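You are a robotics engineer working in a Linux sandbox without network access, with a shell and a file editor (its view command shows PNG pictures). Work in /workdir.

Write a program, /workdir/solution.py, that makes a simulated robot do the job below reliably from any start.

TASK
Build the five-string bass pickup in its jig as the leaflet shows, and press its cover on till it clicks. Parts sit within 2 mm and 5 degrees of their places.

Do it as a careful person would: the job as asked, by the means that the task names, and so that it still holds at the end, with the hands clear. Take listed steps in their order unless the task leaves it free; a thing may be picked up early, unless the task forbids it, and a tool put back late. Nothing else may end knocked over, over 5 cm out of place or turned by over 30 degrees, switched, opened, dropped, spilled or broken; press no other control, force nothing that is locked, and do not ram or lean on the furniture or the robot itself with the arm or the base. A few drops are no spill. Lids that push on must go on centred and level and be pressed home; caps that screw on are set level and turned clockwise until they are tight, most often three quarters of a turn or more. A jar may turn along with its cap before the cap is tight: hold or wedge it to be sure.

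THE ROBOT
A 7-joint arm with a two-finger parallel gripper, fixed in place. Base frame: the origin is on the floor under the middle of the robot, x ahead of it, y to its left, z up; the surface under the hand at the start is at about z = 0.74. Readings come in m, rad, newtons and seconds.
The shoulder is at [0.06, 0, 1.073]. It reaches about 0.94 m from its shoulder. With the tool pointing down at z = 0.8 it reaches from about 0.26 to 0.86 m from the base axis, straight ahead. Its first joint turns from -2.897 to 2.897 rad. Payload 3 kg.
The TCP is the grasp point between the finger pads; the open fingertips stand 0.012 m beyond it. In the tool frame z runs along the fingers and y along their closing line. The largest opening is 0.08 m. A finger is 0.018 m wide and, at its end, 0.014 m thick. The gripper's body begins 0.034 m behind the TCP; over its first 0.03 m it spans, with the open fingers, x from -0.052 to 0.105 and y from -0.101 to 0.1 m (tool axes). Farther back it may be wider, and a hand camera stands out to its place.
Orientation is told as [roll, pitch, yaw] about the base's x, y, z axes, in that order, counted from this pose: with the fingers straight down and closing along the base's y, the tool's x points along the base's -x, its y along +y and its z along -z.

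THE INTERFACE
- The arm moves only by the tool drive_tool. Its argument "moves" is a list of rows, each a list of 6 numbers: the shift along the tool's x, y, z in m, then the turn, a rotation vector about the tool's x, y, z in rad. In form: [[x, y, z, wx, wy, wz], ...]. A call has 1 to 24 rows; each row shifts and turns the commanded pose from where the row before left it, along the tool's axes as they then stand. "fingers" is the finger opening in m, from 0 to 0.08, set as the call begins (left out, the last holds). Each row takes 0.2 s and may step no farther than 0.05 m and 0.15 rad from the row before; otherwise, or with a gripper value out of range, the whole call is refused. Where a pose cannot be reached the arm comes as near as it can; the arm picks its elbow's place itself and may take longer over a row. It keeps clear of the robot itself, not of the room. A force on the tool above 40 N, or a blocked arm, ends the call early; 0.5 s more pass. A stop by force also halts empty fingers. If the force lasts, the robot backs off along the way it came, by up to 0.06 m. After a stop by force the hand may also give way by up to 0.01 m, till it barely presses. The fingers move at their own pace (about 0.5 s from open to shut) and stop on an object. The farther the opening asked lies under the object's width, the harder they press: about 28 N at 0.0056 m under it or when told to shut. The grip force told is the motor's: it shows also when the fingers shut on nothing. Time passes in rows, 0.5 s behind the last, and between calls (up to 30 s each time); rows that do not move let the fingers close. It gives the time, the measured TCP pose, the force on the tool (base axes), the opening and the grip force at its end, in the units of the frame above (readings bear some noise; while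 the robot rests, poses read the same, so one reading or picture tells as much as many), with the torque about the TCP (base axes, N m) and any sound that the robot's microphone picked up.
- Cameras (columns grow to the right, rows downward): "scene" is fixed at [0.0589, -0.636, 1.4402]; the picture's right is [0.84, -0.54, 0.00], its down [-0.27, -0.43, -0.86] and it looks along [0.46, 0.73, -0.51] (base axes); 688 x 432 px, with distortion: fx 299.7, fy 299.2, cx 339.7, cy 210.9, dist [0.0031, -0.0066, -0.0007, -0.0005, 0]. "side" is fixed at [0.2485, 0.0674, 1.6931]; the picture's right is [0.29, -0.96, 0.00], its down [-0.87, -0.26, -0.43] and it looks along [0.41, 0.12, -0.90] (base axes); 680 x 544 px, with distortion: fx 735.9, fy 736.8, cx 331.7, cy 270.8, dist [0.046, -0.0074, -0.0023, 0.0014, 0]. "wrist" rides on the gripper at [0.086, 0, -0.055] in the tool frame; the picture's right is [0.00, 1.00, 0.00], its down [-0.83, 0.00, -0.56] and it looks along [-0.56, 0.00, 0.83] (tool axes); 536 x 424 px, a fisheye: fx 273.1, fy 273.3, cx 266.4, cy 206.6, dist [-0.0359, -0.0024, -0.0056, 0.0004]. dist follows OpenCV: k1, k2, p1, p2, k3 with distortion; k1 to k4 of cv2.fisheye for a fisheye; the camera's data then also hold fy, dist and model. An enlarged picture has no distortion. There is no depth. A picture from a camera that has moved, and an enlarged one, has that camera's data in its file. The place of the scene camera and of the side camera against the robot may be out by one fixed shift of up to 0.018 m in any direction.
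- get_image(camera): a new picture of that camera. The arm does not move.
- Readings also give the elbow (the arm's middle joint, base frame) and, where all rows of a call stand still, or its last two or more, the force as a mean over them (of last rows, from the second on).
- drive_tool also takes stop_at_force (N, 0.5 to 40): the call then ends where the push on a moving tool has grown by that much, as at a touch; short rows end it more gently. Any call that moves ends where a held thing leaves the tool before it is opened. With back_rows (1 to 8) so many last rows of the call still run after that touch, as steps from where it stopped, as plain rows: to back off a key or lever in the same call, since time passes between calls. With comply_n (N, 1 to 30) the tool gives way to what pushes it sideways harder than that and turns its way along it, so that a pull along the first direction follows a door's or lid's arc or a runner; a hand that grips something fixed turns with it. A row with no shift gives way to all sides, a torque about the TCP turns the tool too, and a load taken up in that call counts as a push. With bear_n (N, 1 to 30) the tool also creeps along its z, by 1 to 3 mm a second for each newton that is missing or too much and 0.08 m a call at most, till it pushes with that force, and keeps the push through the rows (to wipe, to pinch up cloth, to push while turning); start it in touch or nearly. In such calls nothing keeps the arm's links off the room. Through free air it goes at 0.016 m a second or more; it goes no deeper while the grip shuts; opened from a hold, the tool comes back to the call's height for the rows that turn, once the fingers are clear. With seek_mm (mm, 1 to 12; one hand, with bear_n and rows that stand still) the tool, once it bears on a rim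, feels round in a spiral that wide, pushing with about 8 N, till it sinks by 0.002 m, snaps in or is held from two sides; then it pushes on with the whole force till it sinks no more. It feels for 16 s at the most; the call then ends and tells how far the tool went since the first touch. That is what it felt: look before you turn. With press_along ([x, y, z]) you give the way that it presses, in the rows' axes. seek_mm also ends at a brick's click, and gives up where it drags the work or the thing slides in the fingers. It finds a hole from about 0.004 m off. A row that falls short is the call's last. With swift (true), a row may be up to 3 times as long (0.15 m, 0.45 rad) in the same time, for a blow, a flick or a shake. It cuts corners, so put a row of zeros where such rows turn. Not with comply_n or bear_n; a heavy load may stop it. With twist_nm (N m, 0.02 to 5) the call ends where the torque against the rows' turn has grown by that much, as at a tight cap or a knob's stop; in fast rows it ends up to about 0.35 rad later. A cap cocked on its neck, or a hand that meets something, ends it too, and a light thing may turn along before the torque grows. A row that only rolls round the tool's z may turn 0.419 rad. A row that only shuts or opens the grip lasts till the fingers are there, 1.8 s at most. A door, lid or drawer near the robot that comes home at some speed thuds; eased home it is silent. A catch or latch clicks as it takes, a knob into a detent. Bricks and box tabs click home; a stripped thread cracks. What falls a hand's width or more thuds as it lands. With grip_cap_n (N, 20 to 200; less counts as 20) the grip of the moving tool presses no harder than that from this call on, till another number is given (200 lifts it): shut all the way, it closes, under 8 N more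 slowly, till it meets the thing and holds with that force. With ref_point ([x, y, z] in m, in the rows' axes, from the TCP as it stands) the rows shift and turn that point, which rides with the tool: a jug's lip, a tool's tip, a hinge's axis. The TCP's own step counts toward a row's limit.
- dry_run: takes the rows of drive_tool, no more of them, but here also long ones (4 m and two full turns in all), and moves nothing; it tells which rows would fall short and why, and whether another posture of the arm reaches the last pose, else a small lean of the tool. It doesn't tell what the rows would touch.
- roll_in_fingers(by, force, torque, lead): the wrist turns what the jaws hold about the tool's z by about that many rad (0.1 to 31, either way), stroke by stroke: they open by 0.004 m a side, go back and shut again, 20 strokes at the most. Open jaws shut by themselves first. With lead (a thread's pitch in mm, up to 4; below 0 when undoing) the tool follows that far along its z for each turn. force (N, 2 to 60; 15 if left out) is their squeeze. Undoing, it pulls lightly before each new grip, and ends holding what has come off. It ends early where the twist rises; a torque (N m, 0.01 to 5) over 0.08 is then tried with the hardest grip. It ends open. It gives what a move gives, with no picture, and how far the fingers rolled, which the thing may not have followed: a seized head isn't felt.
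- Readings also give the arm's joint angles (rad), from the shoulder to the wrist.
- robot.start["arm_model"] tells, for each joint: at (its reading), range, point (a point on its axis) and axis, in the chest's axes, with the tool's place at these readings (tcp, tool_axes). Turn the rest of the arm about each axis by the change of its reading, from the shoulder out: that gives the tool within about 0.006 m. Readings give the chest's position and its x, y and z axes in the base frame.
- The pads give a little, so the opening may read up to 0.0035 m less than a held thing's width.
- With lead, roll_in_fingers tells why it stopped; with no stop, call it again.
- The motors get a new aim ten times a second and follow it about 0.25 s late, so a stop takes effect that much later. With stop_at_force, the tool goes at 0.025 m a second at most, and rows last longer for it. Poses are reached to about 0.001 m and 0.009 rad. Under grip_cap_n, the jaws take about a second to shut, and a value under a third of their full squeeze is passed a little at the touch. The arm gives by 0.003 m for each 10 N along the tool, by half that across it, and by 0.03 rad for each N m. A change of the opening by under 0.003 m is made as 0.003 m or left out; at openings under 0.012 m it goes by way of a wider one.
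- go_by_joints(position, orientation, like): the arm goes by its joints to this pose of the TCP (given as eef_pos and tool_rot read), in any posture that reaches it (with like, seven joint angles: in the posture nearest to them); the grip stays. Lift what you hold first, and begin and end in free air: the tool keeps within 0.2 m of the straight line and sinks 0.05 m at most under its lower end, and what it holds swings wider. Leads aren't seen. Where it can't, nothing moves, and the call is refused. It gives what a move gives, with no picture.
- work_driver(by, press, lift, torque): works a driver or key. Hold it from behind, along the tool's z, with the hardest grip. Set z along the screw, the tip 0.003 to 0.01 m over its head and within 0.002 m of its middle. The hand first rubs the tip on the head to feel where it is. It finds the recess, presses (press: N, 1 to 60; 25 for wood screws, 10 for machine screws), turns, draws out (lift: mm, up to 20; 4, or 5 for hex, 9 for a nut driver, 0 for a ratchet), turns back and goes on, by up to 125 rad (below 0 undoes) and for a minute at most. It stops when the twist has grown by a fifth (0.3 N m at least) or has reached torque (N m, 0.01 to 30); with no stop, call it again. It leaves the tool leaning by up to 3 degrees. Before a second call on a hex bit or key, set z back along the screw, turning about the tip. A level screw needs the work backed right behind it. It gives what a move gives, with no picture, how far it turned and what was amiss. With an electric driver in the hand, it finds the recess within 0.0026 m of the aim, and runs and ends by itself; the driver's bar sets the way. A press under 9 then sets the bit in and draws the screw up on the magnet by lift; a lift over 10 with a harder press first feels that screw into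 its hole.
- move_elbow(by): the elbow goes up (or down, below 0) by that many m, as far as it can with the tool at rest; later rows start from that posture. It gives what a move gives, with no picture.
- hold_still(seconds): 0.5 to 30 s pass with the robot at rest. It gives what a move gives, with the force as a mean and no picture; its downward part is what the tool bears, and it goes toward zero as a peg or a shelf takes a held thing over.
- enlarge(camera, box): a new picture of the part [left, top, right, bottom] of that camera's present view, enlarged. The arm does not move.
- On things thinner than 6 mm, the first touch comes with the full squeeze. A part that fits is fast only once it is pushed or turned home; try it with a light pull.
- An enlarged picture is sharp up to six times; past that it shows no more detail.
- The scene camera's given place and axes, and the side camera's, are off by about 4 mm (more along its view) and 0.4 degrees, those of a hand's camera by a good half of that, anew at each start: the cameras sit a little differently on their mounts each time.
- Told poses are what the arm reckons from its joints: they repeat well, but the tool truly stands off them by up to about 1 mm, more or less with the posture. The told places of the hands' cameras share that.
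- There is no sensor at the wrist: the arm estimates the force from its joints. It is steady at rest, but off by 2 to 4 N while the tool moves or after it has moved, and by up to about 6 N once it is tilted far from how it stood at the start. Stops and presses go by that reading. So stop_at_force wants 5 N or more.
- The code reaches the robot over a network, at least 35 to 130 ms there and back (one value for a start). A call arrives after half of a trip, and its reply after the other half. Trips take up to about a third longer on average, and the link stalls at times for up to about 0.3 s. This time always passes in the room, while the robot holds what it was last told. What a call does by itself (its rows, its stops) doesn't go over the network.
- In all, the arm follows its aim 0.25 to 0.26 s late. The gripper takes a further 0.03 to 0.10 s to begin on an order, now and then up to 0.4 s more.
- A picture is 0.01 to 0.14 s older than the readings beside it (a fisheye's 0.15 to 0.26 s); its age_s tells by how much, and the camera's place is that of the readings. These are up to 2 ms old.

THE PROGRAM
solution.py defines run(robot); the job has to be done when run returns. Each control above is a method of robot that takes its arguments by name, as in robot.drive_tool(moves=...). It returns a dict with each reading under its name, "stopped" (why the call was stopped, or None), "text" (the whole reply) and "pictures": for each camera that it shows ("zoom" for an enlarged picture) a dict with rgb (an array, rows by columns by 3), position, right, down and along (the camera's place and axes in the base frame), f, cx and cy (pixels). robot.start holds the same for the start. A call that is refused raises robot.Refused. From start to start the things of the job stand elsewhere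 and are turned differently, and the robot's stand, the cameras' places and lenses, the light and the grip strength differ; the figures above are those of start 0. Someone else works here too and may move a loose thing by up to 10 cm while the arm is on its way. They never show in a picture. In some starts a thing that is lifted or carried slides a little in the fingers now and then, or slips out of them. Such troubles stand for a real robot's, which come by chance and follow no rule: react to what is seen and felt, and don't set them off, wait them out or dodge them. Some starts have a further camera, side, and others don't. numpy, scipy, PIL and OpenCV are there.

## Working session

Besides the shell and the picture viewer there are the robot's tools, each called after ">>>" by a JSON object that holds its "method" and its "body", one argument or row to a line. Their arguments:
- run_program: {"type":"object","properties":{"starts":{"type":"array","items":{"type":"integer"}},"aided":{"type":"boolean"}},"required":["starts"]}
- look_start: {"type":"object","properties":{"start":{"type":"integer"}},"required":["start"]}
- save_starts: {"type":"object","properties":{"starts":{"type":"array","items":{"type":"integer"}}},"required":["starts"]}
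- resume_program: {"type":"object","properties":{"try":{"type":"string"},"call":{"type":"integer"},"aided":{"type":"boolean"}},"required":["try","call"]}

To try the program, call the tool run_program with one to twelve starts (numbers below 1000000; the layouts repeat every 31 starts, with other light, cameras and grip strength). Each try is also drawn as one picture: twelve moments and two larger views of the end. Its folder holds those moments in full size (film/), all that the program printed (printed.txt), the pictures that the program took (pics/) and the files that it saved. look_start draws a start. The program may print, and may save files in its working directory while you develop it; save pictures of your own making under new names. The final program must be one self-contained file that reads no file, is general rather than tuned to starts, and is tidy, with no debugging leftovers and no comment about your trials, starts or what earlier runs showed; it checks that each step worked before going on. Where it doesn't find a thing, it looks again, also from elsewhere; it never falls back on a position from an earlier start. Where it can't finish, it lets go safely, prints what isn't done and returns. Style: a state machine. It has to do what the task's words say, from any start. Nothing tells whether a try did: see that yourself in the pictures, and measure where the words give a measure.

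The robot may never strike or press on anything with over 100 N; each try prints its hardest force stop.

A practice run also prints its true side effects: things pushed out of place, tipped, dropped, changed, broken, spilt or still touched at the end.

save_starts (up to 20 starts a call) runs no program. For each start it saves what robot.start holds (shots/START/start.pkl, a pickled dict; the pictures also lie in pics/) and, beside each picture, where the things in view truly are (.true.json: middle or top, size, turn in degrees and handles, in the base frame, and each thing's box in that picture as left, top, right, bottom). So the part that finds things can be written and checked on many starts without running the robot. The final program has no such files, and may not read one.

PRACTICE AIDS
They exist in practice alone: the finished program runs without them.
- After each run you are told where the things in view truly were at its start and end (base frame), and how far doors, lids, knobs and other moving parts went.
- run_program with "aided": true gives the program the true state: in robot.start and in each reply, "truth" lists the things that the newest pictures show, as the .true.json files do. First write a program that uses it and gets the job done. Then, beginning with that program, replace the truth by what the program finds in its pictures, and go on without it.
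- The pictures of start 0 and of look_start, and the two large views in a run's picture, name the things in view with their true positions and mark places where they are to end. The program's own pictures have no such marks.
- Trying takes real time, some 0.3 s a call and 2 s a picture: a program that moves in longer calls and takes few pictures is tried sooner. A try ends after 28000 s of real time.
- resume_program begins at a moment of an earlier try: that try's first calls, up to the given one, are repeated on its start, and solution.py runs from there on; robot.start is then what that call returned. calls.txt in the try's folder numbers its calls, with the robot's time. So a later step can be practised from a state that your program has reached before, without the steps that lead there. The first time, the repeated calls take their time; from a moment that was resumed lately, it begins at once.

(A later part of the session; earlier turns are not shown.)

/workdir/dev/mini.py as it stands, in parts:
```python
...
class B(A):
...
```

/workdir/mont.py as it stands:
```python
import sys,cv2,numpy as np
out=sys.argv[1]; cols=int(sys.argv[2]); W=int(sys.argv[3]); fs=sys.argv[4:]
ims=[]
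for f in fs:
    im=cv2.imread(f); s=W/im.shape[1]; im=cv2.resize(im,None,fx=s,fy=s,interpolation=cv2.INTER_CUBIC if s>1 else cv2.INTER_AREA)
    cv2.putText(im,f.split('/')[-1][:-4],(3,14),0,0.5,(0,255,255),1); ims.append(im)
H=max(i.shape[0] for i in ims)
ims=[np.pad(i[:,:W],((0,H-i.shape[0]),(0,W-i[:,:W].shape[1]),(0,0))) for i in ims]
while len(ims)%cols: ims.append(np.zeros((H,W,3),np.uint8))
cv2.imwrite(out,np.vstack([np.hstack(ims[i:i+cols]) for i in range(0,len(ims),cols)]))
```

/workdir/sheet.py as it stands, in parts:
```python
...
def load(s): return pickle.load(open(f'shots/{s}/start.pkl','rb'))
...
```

View /workdir/v/a.png

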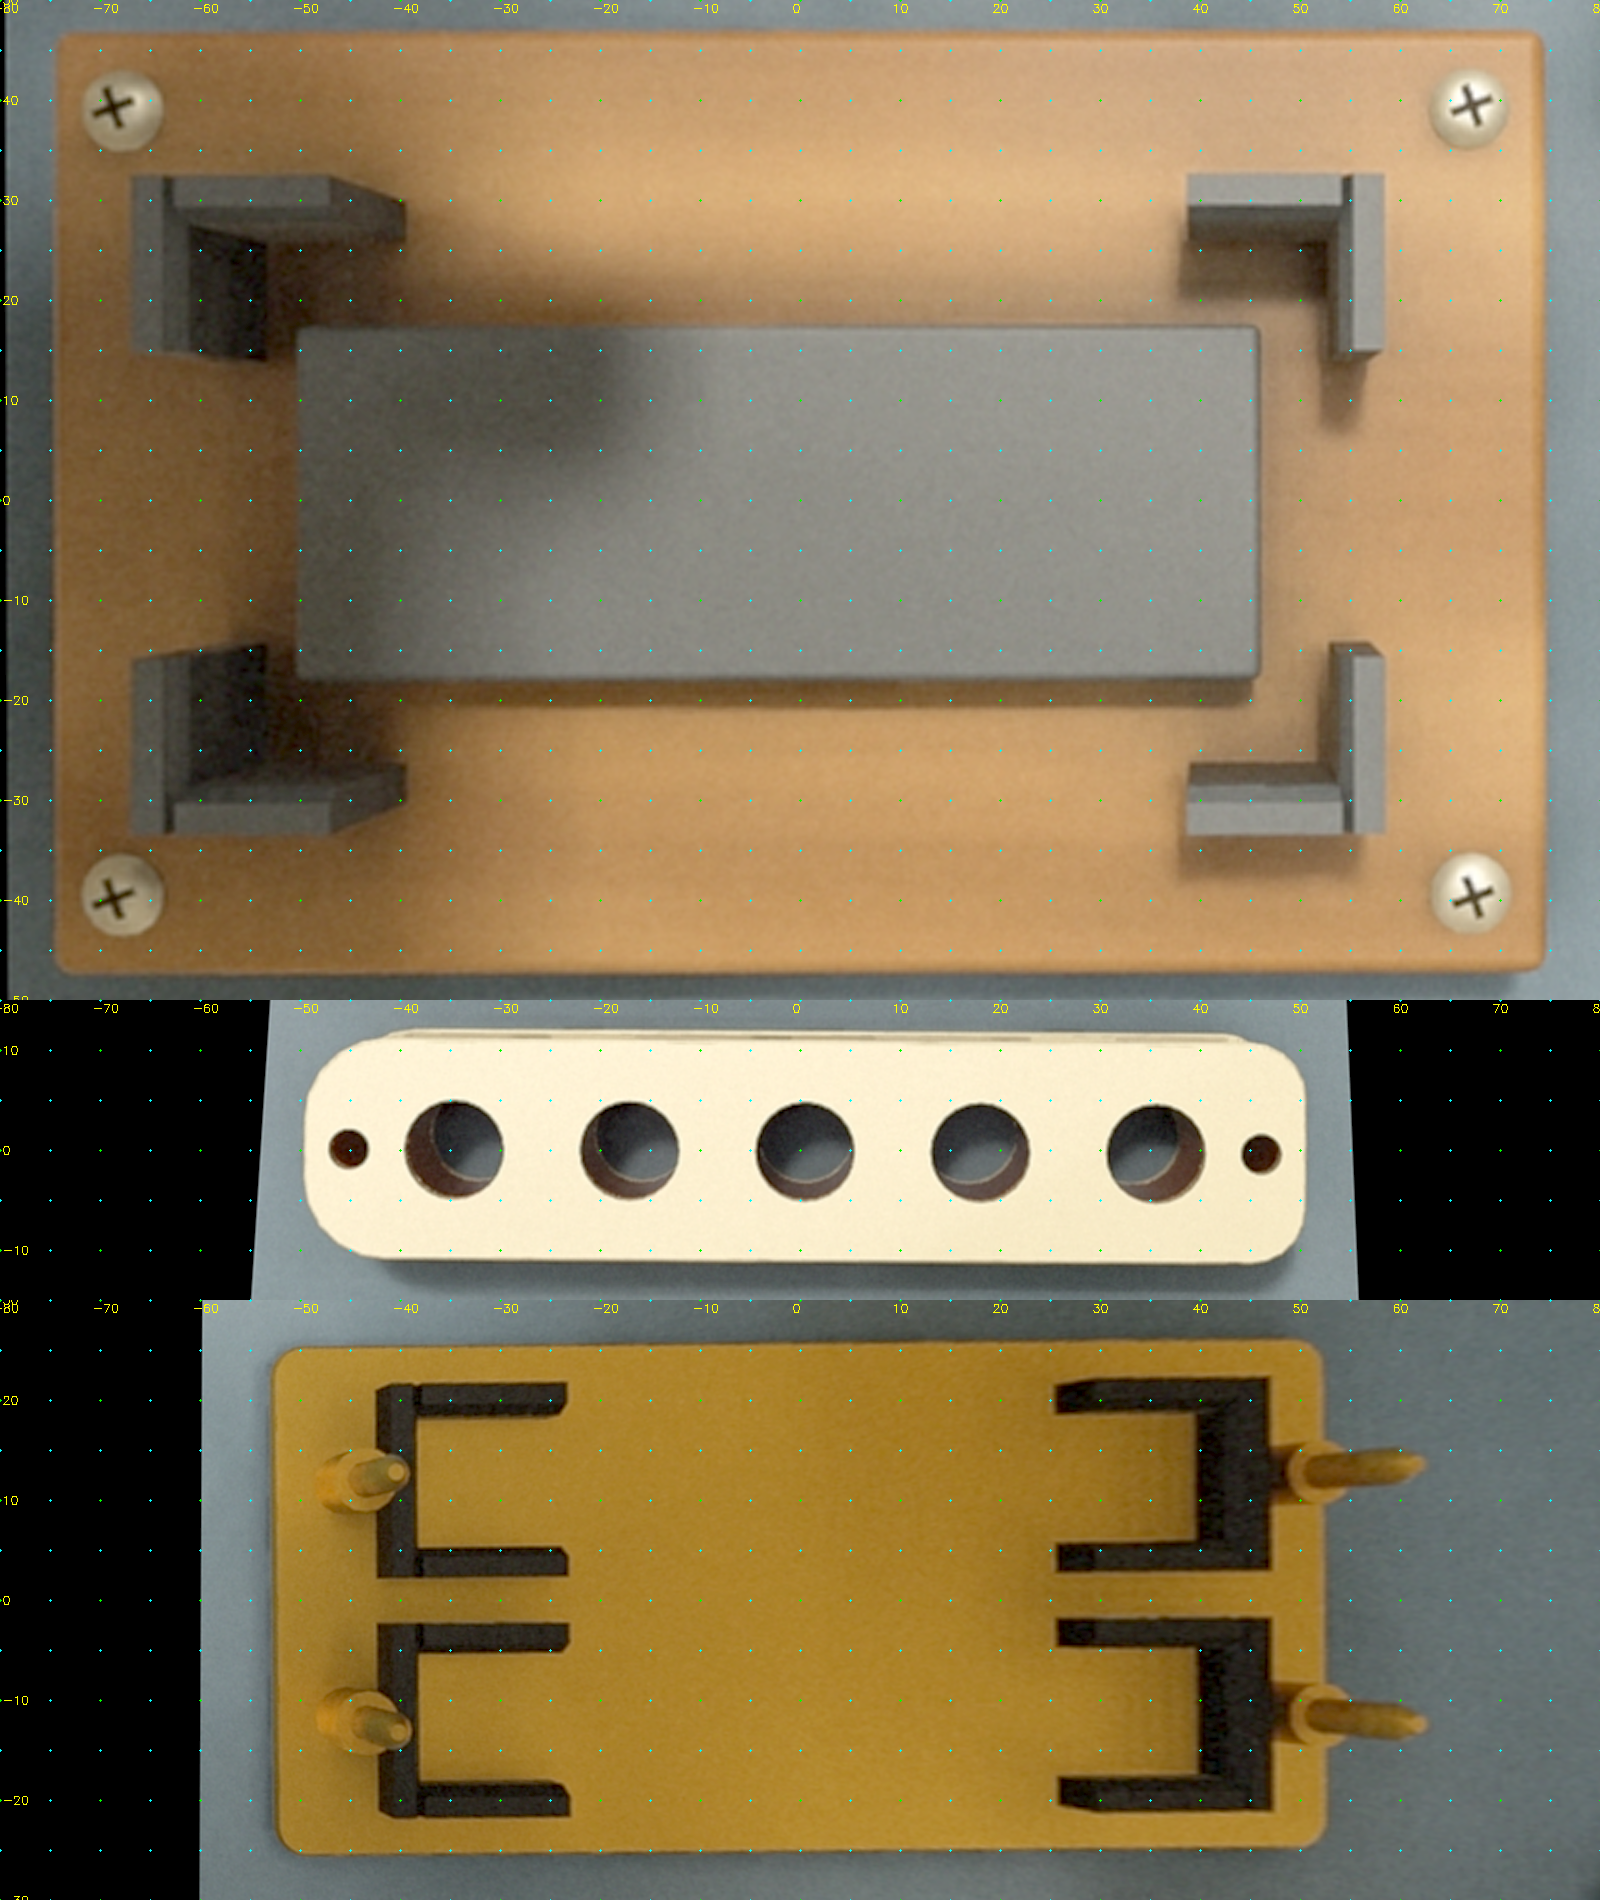

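```bash
cd /workdir; mkdir -p src; cat > src/a_geom.py <<'E'
import itertools
from collections import namedtuple

import cv2
import numpy as np
from scipy import ndimage
from scipy.spatial.transform import Rotation

MM = 1e-3
X, Y, Z = np.eye(3)


# ---------------------------------------------------------------- poses (4 x 4 matrices)

def pose(position=(0, 0, 0), axes=np.eye(3)):
    T = np.eye(4)
    T[:3, :3], T[:3, 3] = axes, position
    return T


def shift(x=0.0, y=0.0, z=0.0):
    return pose((x, y, z))


def turn(vector):
    return pose(axes=cv2.Rodrigues(np.asarray(vector, float))[0])


def inverse(T):
    return pose(-T[:3, :3].T @ T[:3, 3], T[:3, :3].T)


def apply(T, points):
    return np.asarray(points) @ T[:3, :3].T + T[:3, 3]


def nudged(T, step):
    """T after a shift and a turn, both along its own axes."""
    return T @ pose(step[:3], turn(step[3:])[:3, :3])


def difference(A, B):
    """The step for which nudged(A, step) is B."""
    D = inverse(A) @ B
    return np.r_[D[:3, 3], Rotation.from_matrix(D[:3, :3]).as_rotvec()]


def flat_pose(x, y, z, yaw=0.0):
    return shift(x, y, z) @ turn(Z * yaw)


def yaw_of(T):
    return np.arctan2(T[1, 0], T[0, 0])


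def unit(v):
    return v / np.maximum(np.linalg.norm(v, axis=-1, keepdims=True), 1e-12)


def norm(v):
    return np.linalg.norm(v, axis=-1)


def wrap(angle, period=2 * np.pi):
    return (angle + period / 2) % period - period / 2


# ---------------------------------------------------------------- shapes (given in mm)

def rectangle(x0, x1, y0, y1, z, radius=0.0):
    x0, x1, y0, y1 = min(x0, x1), max(x0, x1), min(y0, y1), max(y0, y1)
    corners = [(x1 - radius, y1 - radius), (x0 + radius, y1 - radius),
               (x0 + radius, y0 + radius), (x1 - radius, y0 + radius)]
    arc = np.linspace(0, np.pi / 2, 5) if radius else [0.0]
    return [(x + radius * np.cos(a + k * np.pi / 2), y + radius * np.sin(a + k * np.pi / 2), z)
            for k, (x, y) in enumerate(corners) for a in arc]


def circle(x, y, z, radius, corners=24):
    angles = np.arange(corners) * 2 * np.pi / corners
    return [(x + radius * np.cos(a), y + radius * np.sin(a), z) for a in angles]


class Solid:
    """A convex body: level outlines with equal corner counts, from the bottom up."""

    def __init__(self, *outlines):
        V = np.array(outlines, float) * MM
        after = np.roll(V, -1, axis=1)
        sides = unit(np.cross(after[:-1] - V[:-1], V[1:] - V[:-1]))
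        cap = np.broadcast_to(Z, sides[:1].shape)
        below, above = np.concatenate([-cap, sides]), np.concatenate([sides, cap])
        level = np.stack([V, after, below, above], axis=2).reshape(-1, 4, 3)
        rising = np.stack([V[:-1], V[1:], np.roll(sides, 1, axis=1), sides], axis=2)
        self.edges = np.concatenate([level, rising.reshape(-1, 4, 3)])
        self.corners = V.reshape(-1, 3)
        self.normals = np.vstack([sides.reshape(-1, 3), -Z, Z])
        self.offsets = (self.corners @ self.normals.T).max(axis=0)
        self.low, self.high = self.corners.min(axis=0), self.corners.max(axis=0)

    def hides(self, eye, points, depth=0.1 * MM):
        """Whether the lines of sight from the eye to the points pass through the body."""
        room = self.offsets - depth - self.normals @ eye
        speed = (points - eye) @ self.normals.T
        reach = room / np.where(np.abs(speed) < 1e-12, 1e-12, speed)
        enter = np.where(speed < 0, reach, 0.0).max(axis=1)
        leave = np.where(speed >= 0, reach, 1.0).min(axis=1)
        return enter < np.minimum(leave, 1.0)


def slab(length, width, z0, z1, radius=0.0, x=0.0, y=0.0):
    return Solid(*[rectangle(x - length / 2, x + length / 2, y - width / 2, y + width / 2, z, radius)
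                   for z in (z0, z1)])


def lathe(x, y, *profile, corners=24):
    return Solid(*[circle(x, y, z, radius, corners) for z, radius in profile])


def rim(x, y, z, radius, facing=1):
    """The edge of a round hole or mark in a level face."""
    ring = np.array(circle(x, y, z, radius)) * MM
    normal = np.broadcast_to(facing * Z, ring.shape)
    return np.stack([ring, np.roll(ring, -1, axis=0), normal, normal], axis=1)


class Shape:
    """Solids and rims, with points strewn along their edges for matching with pictures."""

    def __init__(self, solids, rims=(), spacing=1.5):
        self.solids = solids
        edges = np.concatenate([s.edges for s in solids] + list(rims))
        is_rim = np.arange(len(edges)) >= sum(len(s.edges) for s in solids)
        lengths = norm(edges[:, 1] - edges[:, 0])
        counts = np.maximum(1, np.round(lengths / (spacing * MM))).astype(int)
        which = np.repeat(np.arange(len(edges)), counts)
        along = np.concatenate([(np.arange(n) + 0.5) / n for n in counts])[:, None]
        start, end, self.face_a, self.face_b = edges[which].transpose(1, 0, 2)
        self.points = start + along * (end - start)
        self.tangents = unit(end - start)
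        self.weights = (lengths / counts)[which] / (spacing * MM)
        self.sharp = is_rim[which] | ((self.face_a * self.face_b).sum(axis=1) < 0.85)
        self.corners = np.vstack([s.corners for s in solids])
        self.low, self.high = self.corners.min(axis=0), self.corners.max(axis=0)
        self.middle = (self.low + self.high) / 2

    def hides(self, eye, points):
        hidden = np.zeros(len(points), bool)
        rays = unit(points - eye)
        for solid in self.solids:
            to_solid = (solid.low + solid.high) / 2 - eye
            near = ~hidden & (norm(np.cross(rays, to_solid)) < norm(solid.high - solid.low) / 2)
            if near.any():
                hidden[near] = solid.hides(eye, points[near])
        return hidden

    def visible(self, eye):
        """Indices of the edge points that show from the eye (given in the shape's frame)."""
        to_eye = eye - self.points
        a, b = (self.face_a * to_eye).sum(axis=1) > 0, (self.face_b * to_eye).sum(axis=1) > 0
        facing = np.flatnonzero(np.where(self.sharp, a | b, a ^ b))
        return facing[~self.hides(eye, self.points[facing])]
E
cat > dev/meas.py <<'E'
import sys,pickle; sys.path.insert(0,'src')
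from a_geom import *
from scipy.optimize import least_squares
np.set_printoptions(precision=2,suppress=True,linewidth=200)
class V:
    def __init__(s,p):
        R=np.array([p['right'],p['down'],p['along']]).T; u,_,v=np.linalg.svd(R); s.T0=pose(p['position'],u@v); s.p=p; s.T=s.T0
        s.f=cv2.GaussianBlur(np.log(p['rgb'].astype(np.float32)+15),(0,0),0.9)
    def proj(s,P,T=None):
        Xc=apply(inverse(s.T if T is None else T),P); return Xc[:,:2]/Xc[:,2:]*s.p['f']+[s.p['cx'],s.p['cy']]
def match(sh,T,v,reach):
    i=sh.visible(apply(inverse(T),v.T[:3,3])); P=apply(T,sh.points[i]); uv=v.proj(P); t=unit(v.proj(apply(T,sh.points[i]+1e-4*sh.tangents[i]))-uv); n=t[:,::-1]*[1,-1]
    ok=(uv>reach+3).all(1)&(uv<535-reach-3).all(1); i,uv,n,t=i[ok],uv[ok],n[ok],t[ok]
    if len(i)==0: return i,uv,n,np.zeros(0)
    s=np.arange(-reach-2,reach+2.1,0.5); prof=0
    for a in (-1.5,0,1.5):
        q=(uv[:,None]+s[None,:,None]*n[:,None]+a*t[:,None]).astype(np.float32); prof=prof+cv2.remap(v.f,q[...,0],q[...,1],cv2.INTER_CUBIC)/3
    g=norm(prof[:,2:]-prof[:,:-2]); s=s[1:-1]
    pk=(g[:,1:-1]>g[:,:-2])&(g[:,1:-1]>=g[:,2:]); sc=np.where(pk,np.minimum(g[:,1:-1],0.15)*np.exp(-0.5*(s[1:-1]/(reach*0.6))**2),0); j=sc.argmax(1)+1; k=np.arange(len(j))
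    a,b,c=g[k,j-1],g[k,j],g[k,j+1]; d=s[j]+0.25*(a-c)/np.minimum(a-2*b+c,-1e-9)
    w=np.clip((b-0.035)/0.1,0,1)*(sc.max(1)>0)*np.sqrt(sh.weights[i]); ok=w>0
    return i[ok],(uv+d[:,None]*n)[ok],n[ok],w[ok]
def draw(sh,T,v,scale=1.5):
    im=cv2.resize((255*(v.p['rgb'][...,::-1]/255)**0.6).astype(np.uint8),None,fx=scale,fy=scale,interpolation=cv2.INTER_CUBIC)
    i=sh.visible(apply(inverse(T),v.T[:3,3]))
    for u in v.proj(apply(T,sh.points[i])): 
        x,y=((u+0.5)*scale-0.5).round().astype(int)
        if 0<=x<im.shape[1] and 0<=y<im.shape[0]: im[y,x]=(0,255,0)
    return im
def fitdims(make,dims,T,views,hand,free_hand=False,reaches=(10,8,6,4,3,2,2),fix=(),flat=True,vs=(0.3e-3,1e-3)):
    names=[k for k in dims if k not in fix]; nd=len(names); nv=len(views)
    x=np.zeros(nd+12+6*nv); dims=dict(dims)
    prior=np.r_[np.full(nd,3e-3),[1,1,1e-5 if flat else 1,1e-5 if flat else 1,1e-5 if flat else 1,1],np.full(6,1 if free_hand else 1e-6),np.tile([vs[0]]*3+[vs[1]]*3,nv)]
    for reach in reaches:
        d={**dims,**{k:dims[k]+x[j]*1e3 for j,k in enumerate(names)}}; sh=make(**d)
        Js=[]
        for k in names:
            for e in (1e-4,-1e-4):
                s2=make(**{**d,k:d[k]+e})
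                if len(s2.points)==len(sh.points): Js.append((s2.points-sh.points)/e*1e3); break
            else: Js.append(0*sh.points)
        Js=np.array(Js); x0=x.copy()
        def cam(x,j): return nudged(nudged(views[j].T0,hand+x[nd+6:nd+12]),x[nd+12+6*j:nd+18+6*j])
        M=[]
        for j,v in enumerate(views): v.T=cam(x,j); M.append(match(sh,nudged(T,x[nd:nd+6]),v,reach))
        def res(x,only=None):
            Pw=apply(nudged(T,x[nd:nd+6]),sh.points+np.tensordot(x[:nd]-x0[:nd],Js,1))
            return [((views[j].proj(Pw[i],cam(x,j))-q)*n).sum(1) if only in (None,j) else None for j,(i,q,n,w) in enumerate(M)]
        W=np.concatenate([m[3] for m in M]); off=np.cumsum([0]+[len(m[0]) for m in M])
        for it in range(3):
            rl=res(x); r=np.concatenate(rl); J=np.zeros((len(r),len(x)))
            for k in range(len(x)):
                y=x.copy(); y[k]+=1e-6
                if k<nd+12: J[:,k]=(np.concatenate(res(y))-r)/1e-6
                else: j=(k-nd-12)//6; J[off[j]:off[j+1],k]=(res(y,j)[j]-rl[j])/1e-6
            w=W**2/(1+(r/(0.3*reach))**2)/2.0**2
            x=x-np.linalg.solve(J.T@(J*w[:,None])+np.diag(prior**-2.),J.T@(w*r)+x/prior**2)
    d={**dims,**{k:round(float(dims[k]+x[j]*1e3),2) for j,k in enumerate(names)}}
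    T=nudged(T,x[nd:nd+6]); print(d,'\n pose',T[:3,3]*1e3,np.degrees(yaw_of(T)).round(2),'hand',(hand+x[nd+6:nd+12])*1e3,'med',np.median(np.abs(r)).round(2))
    for j,v in enumerate(views): v.T=cam(x,j)
    return d,T,hand+x[nd+6:nd+12],x[nd+12:].reshape(-1,6)
def sheet(sh,T,views,f,cols=2):
    ims=[draw(sh,T,v) for v in views]; cv2.imwrite(f,np.vstack([np.hstack(ims[i:i+cols]) for i in range(0,len(ims)-cols+1,cols)]))
Q=list(itertools.product((1,-1),(1,-1)))
def jig(L=149,W=94,H=14,pl=94,pw=34,ph=20,ix=53,iy=26.2,t=4,x0=39,y0=14,gh=30,cw=1.3,ch=2,sx=67,sy=39,sr=4,r=2):
    S=[slab(L,W,0,H,r),slab(pl,pw,H,ph)]
    for a,b in Q:
        S.append(Solid(*[rectangle(a*(ix+c),a*(ix+t),b*y0,b*(iy+t),z) for z,c in ((H,0),(gh-ch,0),(gh,cw))]))
        S.append(Solid(*[rectangle(a*x0,a*ix,b*(iy+c),b*(iy+t),z) for z,c in ((H,0),(gh-ch,0),(gh,cw))]))
    return Shape(S,[rim(a*sx,b*sy,H+0.3,sr) for a,b in Q],spacing=1)
if __name__=='__main__':
    import inspect
    L=pickle.load(open('runs/006_start0/log.pkl','rb')); L2=pickle.load(open('runs/008_start0/log.pkl','rb'))
    dflt=lambda f:{k:p.default for k,p in inspect.signature(f).parameters.items()}
    views=[V(l['pic']) for l in L[:14]+L2[:12]]
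    hand=np.array([0.55,-0.955,4.3,4.65,-0.33,-2.05])*1e-3
    d,T,hand,pv=fitdims(jig,dflt(jig),flat_pose(0.5981,0.1602,0.7405,np.pi/2),views,hand,True,fix=('r',),flat=False,reaches=(6,6,5,4,3,2,2))
    print(T); print(pv*1e3)
    sheet(jig(**d),T,[views[i] for i in (0,5,6,22,23,25)],'v/a.png',3)
E
time python3 dev/meas.py
```

```text
{'L': 149.09, 'W': 94.17, 'H': 12.73, 'pl': 91.6, 'pw': 33.47, 'ph': 20.89, 'ix': 53.03, 'iy': 26.02, 't': 3.95, 'x0': 38.98, 'y0': 13.98, 'gh': 28.29, 'cw': 1.08, 'ch': 1.76, 'sx': 67.32, 'sy': 39.09, 'sr': 3.8, 'r': 2} 
 pose [598.2  160.16 741.15] 90.02 hand [ 0.53 -1.66  4.32  0.58 -0.34 -1.31] med 0.3
[[-0.   -1.   -0.    0.6 ]
 [ 1.   -0.    0.    0.16]
 [-0.   -0.    1.    0.74]
 [ 0.    0.    0.    1.  ]]
[[-0.17 -0.01  0.08 -0.3   0.02 -0.01]
 [ 0.16 -0.14  0.21 -0.11  0.32  0.08]
 [ 0.2  -0.02 -0.2  -0.49 -0.28  0.81]
 [-0.05  0.05  0.16  0.16 -0.09  0.1 ]
 [-0.04 -0.05  0.19  0.58 -0.    0.35]
 [ 0.31 -0.24  0.07 -0.27  0.36 -0.3 ]
 [-0.11  0.05  0.11  0.36 -0.23 -0.46]
 [-0.13  0.08 -0.01 -0.53  0.21 -0.28]
 [ 0.06 -0.06  0.02  0.26 -0.02 -0.28]
 [ 0.    0.08 -0.08  0.05 -0.31  0.2 ]
 [-0.07 -0.06 -0.19 -0.52  0.16 -0.17]
 [ 0.    0.15 -0.05 -0.46  0.22 -0.4 ]
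 [ 0.16  0.11  0.15 -0.15 -0.05  0.21]
 [ 0.08  0.13 -0.16  0.22 -0.1   0.67]
 [-0.1  -0.19 -0.04  0.19 -0.16 -0.11]
 [ 0.07 -0.35 -0.04  0.92 -0.44 -0.17]
 [-0.08 -0.17 -0.03  0.12 -0.17  0.55]
 [-0.06 -0.19 -0.13  0.47 -0.28 -0.25]
 [ 0.15 -0.04 -0.17 -0.35  0.6  -0.09]
 [-0.15  0.4  -0.31  0.65 -0.35  0.02]
 [-0.4   0.24  0.31 -0.21 -0.64 -1.17]
 [ 0.32  0.18  0.21 -0.29  0.25  0.53]
 [ 0.04  0.06  0.05 -0.15  0.54  0.19]
 [-0.02 -0.04 -0.01 -0.02  0.05  0.37]
 [ 0.08  0.12  0.09 -0.11 -0.21 -0.33]
 [-0.28 -0.1  -0.22 -0.01  0.6  -0.07]]
real	0m5.458s
user	0m7.951s
sys	0m0.381s
```

View /workdir/v/a.png

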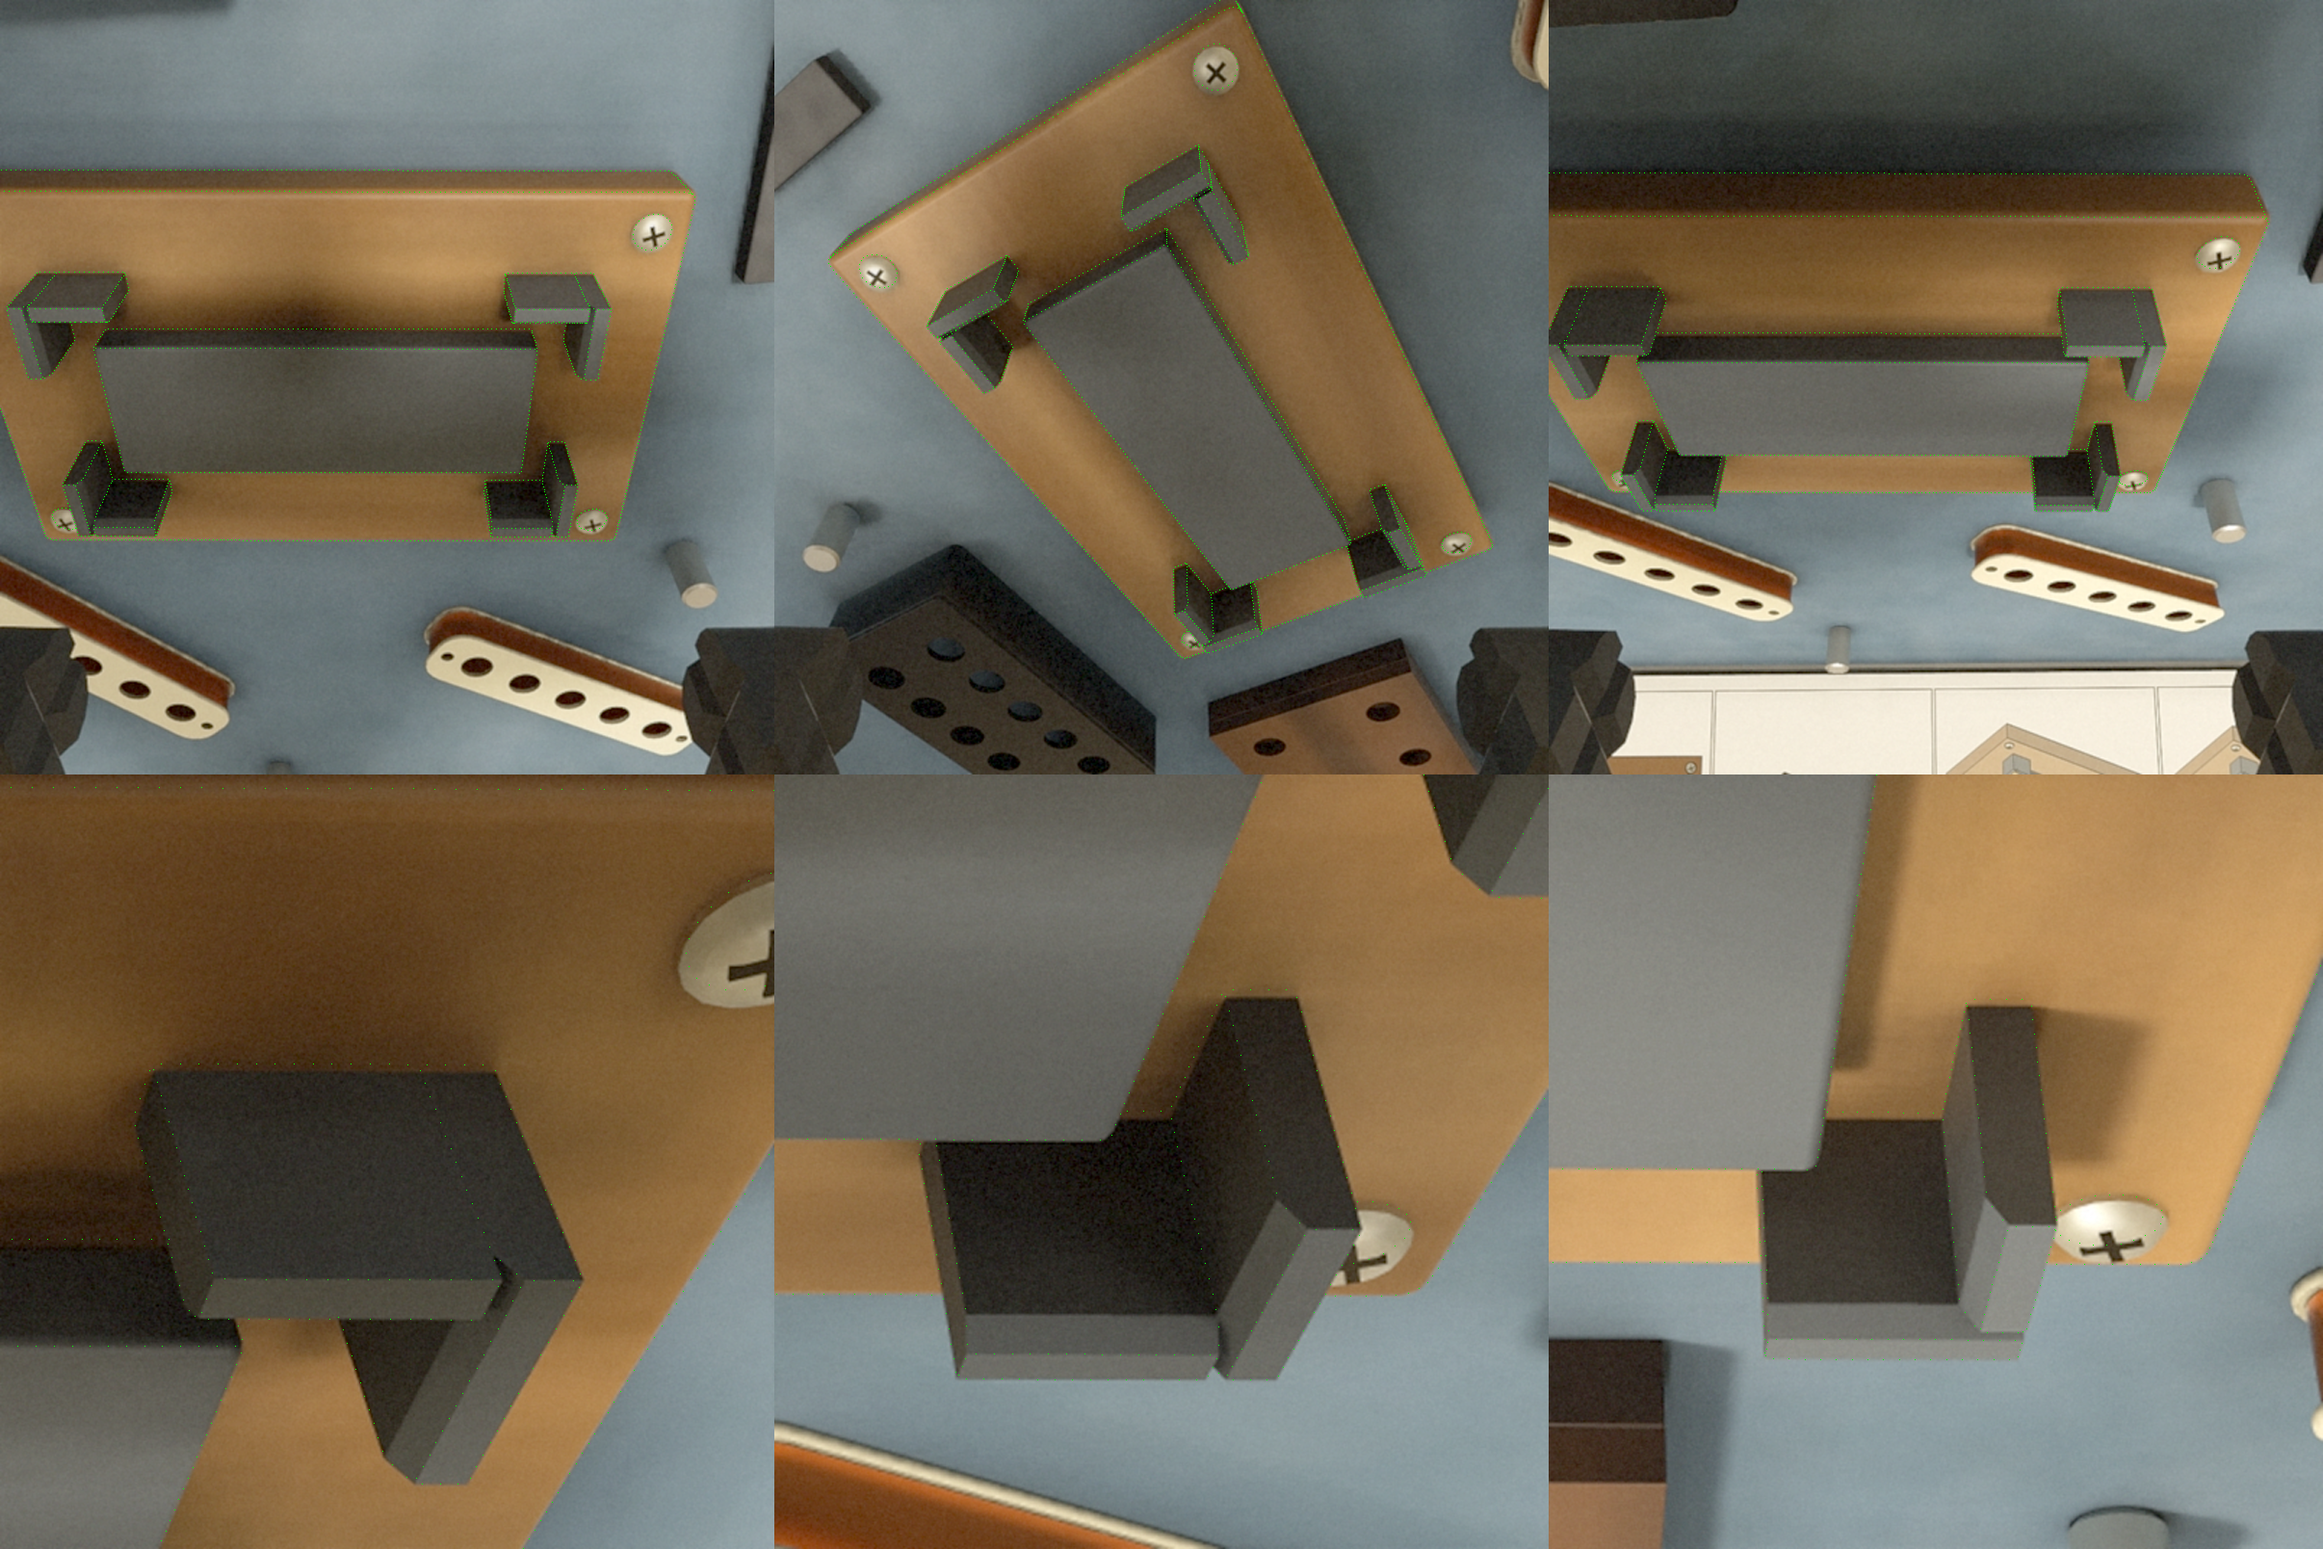

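```bash
cd /workdir; cat > dev/meas2.py <<'E'
import sys; sys.path.insert(0,'dev')
from meas import *
import inspect
L=pickle.load(open('runs/006_start0/log.pkl','rb')); L2=pickle.load(open('runs/008_start0/log.pkl','rb'))
dflt=lambda f:{k:p.default for k,p in inspect.signature(f).parameters.items()}
get=lambda tag:[V(l['pic']) for l in L+L2 if l['tag']==tag]
hand=np.array([0.53,-1.66,4.32,0.58,-0.34,-1.31])*1e-3
def jig2(L=149.3,W=94.3,H=14,b=1.0,pl=92,pw=34,ph=22,pb=0.5,ix=53,iy=26,t=4,x0=39,y0=14,gh=29.5,cw=1.1,ch=1.8,sx=67.2,sy=39,sr=3.9,sh=0.3):
    S=[Solid(*[rectangle(-L/2+c,L/2-c,-W/2+c,W/2-c,z,2.5-c) for z,c in ((0,b),(b,0),(H-b,0),(H,b))]),Solid(*[rectangle(-pl/2+c,pl/2-c,-pw/2+c,pw/2-c,z,1.2-c) for z,c in ((H,pb),(H+pb,0),(ph-pb,0),(ph,pb))])]
    for a,b in Q:
        S.append(Solid(*[rectangle(a*(ix+c),a*(ix+t),b*y0,b*(iy+t),z) for z,c in ((H,0),(gh-ch,0),(gh,cw))]))
        S.append(Solid(*[rectangle(a*x0,a*ix,b*(iy+c),b*(iy+t),z) for z,c in ((H,0),(gh-ch,0),(gh,cw))]))
    return Shape(S,[rim(a*sx,b*sy,H+sh,sr) for a,b in Q],spacing=1)
def plate(L=105,W=51,H=2,r=3,row=12,ex=39.5,et=2.5,sy=6.5,st=2.5,sx=25,h=7,px=45.6,pr=3,ph=8,nr=1.6,nh=14.5,tr=0.7,th=16.3):
    S=[slab(L,W,0,H,r)]
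    for a,b in Q:
        S.append(Solid(*[rectangle(a*ex,a*(ex+et),b*row-sy-st,b*row+sy+st,z) for z in (H,h)]))
        for c in (1,-1): S.append(Solid(*[rectangle(a*sx,a*ex,b*row+c*sy,b*row+c*(sy+st),z) for z in (H,h)]))
        S+=[lathe(a*px,b*row,(H,pr),(ph,pr)),lathe(a*px,b*row,(ph,nr),(nh,nr),(th,tr))]
    return Shape(S,spacing=1)
def coil(L=100,W=22,H=12,f=1.2,r=7.5,pitch=17.5,hr=5,px=45.6,pr=2,inset=1.2):
    return Shape([slab(L,W,0,f,r),slab(L,W,H-f,H,r),slab(L-2*inset,W-2*inset,f,H-f,r-inset)],[rim(k*pitch,0,H,hr) for k in range(-2,3)]+[rim(k*px,0,H,pr) for k in (-1,1)],spacing=1)
def magnet(L=78,W=12,H=6): return Shape([slab(L,W,0,H)],spacing=1)
def pole(R=4.75,H=17,c=0.8,ch=0.8,b=0.8,bh=0.8): return Shape([lathe(0,0,(0,R-b),(bh,R),(H-ch,R),(H,R-c),corners=48)],spacing=0.5)
def cover(L=105,W=51,H=21,r=3,pitch=17.5,row=12,hr=5.3): return Shape([slab(L,W,0,H,r)],[rim(k*pitch,b*row,H,hr) for k in range(-2,3) for b in (1,-1)],spacing=1)
def tray(L=220,W=84,H=6,ry=28,rw=6,rh=15,rl=220): return Shape([slab(L,W,0,H)]+[slab(rl,rw,H,rh,y=b*ry) for b in (1,-1)],spacing=2)
def holder(L=160,W=70,H=12,pitch=32,row=20,hr=5.5): return Shape([slab(L,W,0,H)],[rim(k*pitch,b*row,H,hr) for k in range(-2,3) for b in (1,-1)],spacing=2)
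z=0.7402; rad=np.radians
jobs=dict(jig=(jig2,flat_pose(0.5982,0.16016,z,np.pi/2),get('jig')+get('guide'),('b','pb'),(4,3,3,2,2)),
 plate=(plate,flat_pose(0.736,0.428,z,rad(-10.6)),get('plate'),('r',),(6,5,4,3,2,2,2)),
 coil=(coil,flat_pose(0.717,0.233,z,rad(62)),get('coil'),('r',),(6,5,4,3,2,2)),
 magnet=(magnet,flat_pose(0.535,0.255,z,rad(5)),get('magnet'),(),(8,6,4,3,2,2)),
 pole=(pole,flat_pose(0.491,0.173,z,0),get('pole'),(),(14,10,8,6,4,3,3)),
 cover=(cover,flat_pose(0.49,0.096,z,rad(-87)),get('cover'),(),(8,6,4,3,2,2)),
 tray=(tray,flat_pose(0.546,0.372,z,rad(13)),get('tray'),(),(30,25,20,15,10,8,6,4,3,2)),
 holder=(holder,flat_pose(0.573,-0.03,z,rad(90)),get('holder'),(),(16,12,10,8,6,4,3,2)))
if __name__=='__main__':
  for k in sys.argv[1:]:
    f,T,views,fix,reaches=jobs[k]
    d,T,_,pv=fitdims(f,dflt(f),T,views,hand,fix=fix,reaches=reaches)
    sheet(f(**d),T,views[:4],f'v/m_{k}.png',2)
E
time python3 dev/meas2.py jig plate coil magnet pole cover tray holder; python3 mont.py v/a.png 2 1000 v/m_tray.png v/m_holder.png v/m_pole.png v/m_coil.png
```

```text
{'L': 149.98, 'W': 94.83, 'H': 13.77, 'b': 1.0, 'pl': 92.18, 'pw': 34.02, 'ph': 21.67, 'pb': 0.5, 'ix': 53.1, 'iy': 26.05, 't': 4.03, 'x0': 39.07, 'y0': 14.03, 'gh': 28.78, 'cw': 1.14, 'ch': 1.85, 'sx': 67.14, 'sy': 39.1, 'sr': 3.96, 'sh': 0.66} 
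 pose [598.2  160.17 740.2 ] 90.03 hand [ 0.53 -1.66  4.32  0.58 -0.34 -1.31] med 0.3
{'L': 104.85, 'W': 50.69, 'H': 1.79, 'r': 3, 'row': 11.61, 'ex': 39.55, 'et': 2.93, 'sy': 6.54, 'st': 2.81, 'sx': 25.49, 'h': 6.27, 'px': 45.59, 'pr': 3.02, 'ph': 7.84, 'nr': 1.66, 'nh': 14.18, 'tr': 0.69, 'th': 15.76} 
 pose [736.03 428.35 740.2 ] -10.57 hand [ 0.53 -1.66  4.32  0.58 -0.34 -1.31] med 0.25
{'L': 100.06, 'W': 22.1, 'H': 11.92, 'f': 0.66, 'r': 7.5, 'pitch': 17.54, 'hr': 4.91, 'px': 45.62, 'pr': 1.91, 'inset': 0.95} 
 pose [717.1  233.42 740.2 ] 61.65 hand [ 0.53 -1.66  4.32  0.58 -0.34 -1.31] med 0.25
{'L': 78.12, 'W': 11.94, 'H': 5.43} 
 pose [535.49 255.24 740.2 ] 5.25 hand [ 0.53 -1.66  4.32  0.58 -0.34 -1.31] med 0.3
{'R': 4.8, 'H': 17.66, 'c': 0.5, 'ch': 1.43, 'b': 0.8, 'bh': 0.03} 
 pose [491.32 173.27 740.2 ] 52.43 hand [ 0.53 -1.66  4.32  0.58 -0.34 -1.31] med 0.79
{'L': 104.57, 'W': 50.86, 'H': 20.68, 'r': 2.77, 'pitch': 17.51, 'row': 11.6, 'hr': 5.33} 
 pose [490.47  95.62 740.2 ] -86.64 hand [ 0.53 -1.66  4.32  0.58 -0.34 -1.31] med 0.28
{'L': 239.7, 'W': 69.66, 'H': 5.39, 'ry': 34.87, 'rw': 0.04, 'rh': 5.36, 'rl': 219.93} 
 pose [546.68 379.04 740.2 ] 14.73 hand [ 0.53 -1.66  4.32  0.58 -0.34 -1.31] med 0.25
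{'L': 150.3, 'W': 70.18, 'H': 12.59, 'pitch': 30.08, 'row': 20.07, 'hr': 5.39} 
 pose [573.58 -29.87 740.2 ] 90.03 hand [ 0.53 -1.66  4.32  0.58 -0.34 -1.31] med 0.1
real	0m9.150s
user	0m14.717s
sys	0m0.548s
```

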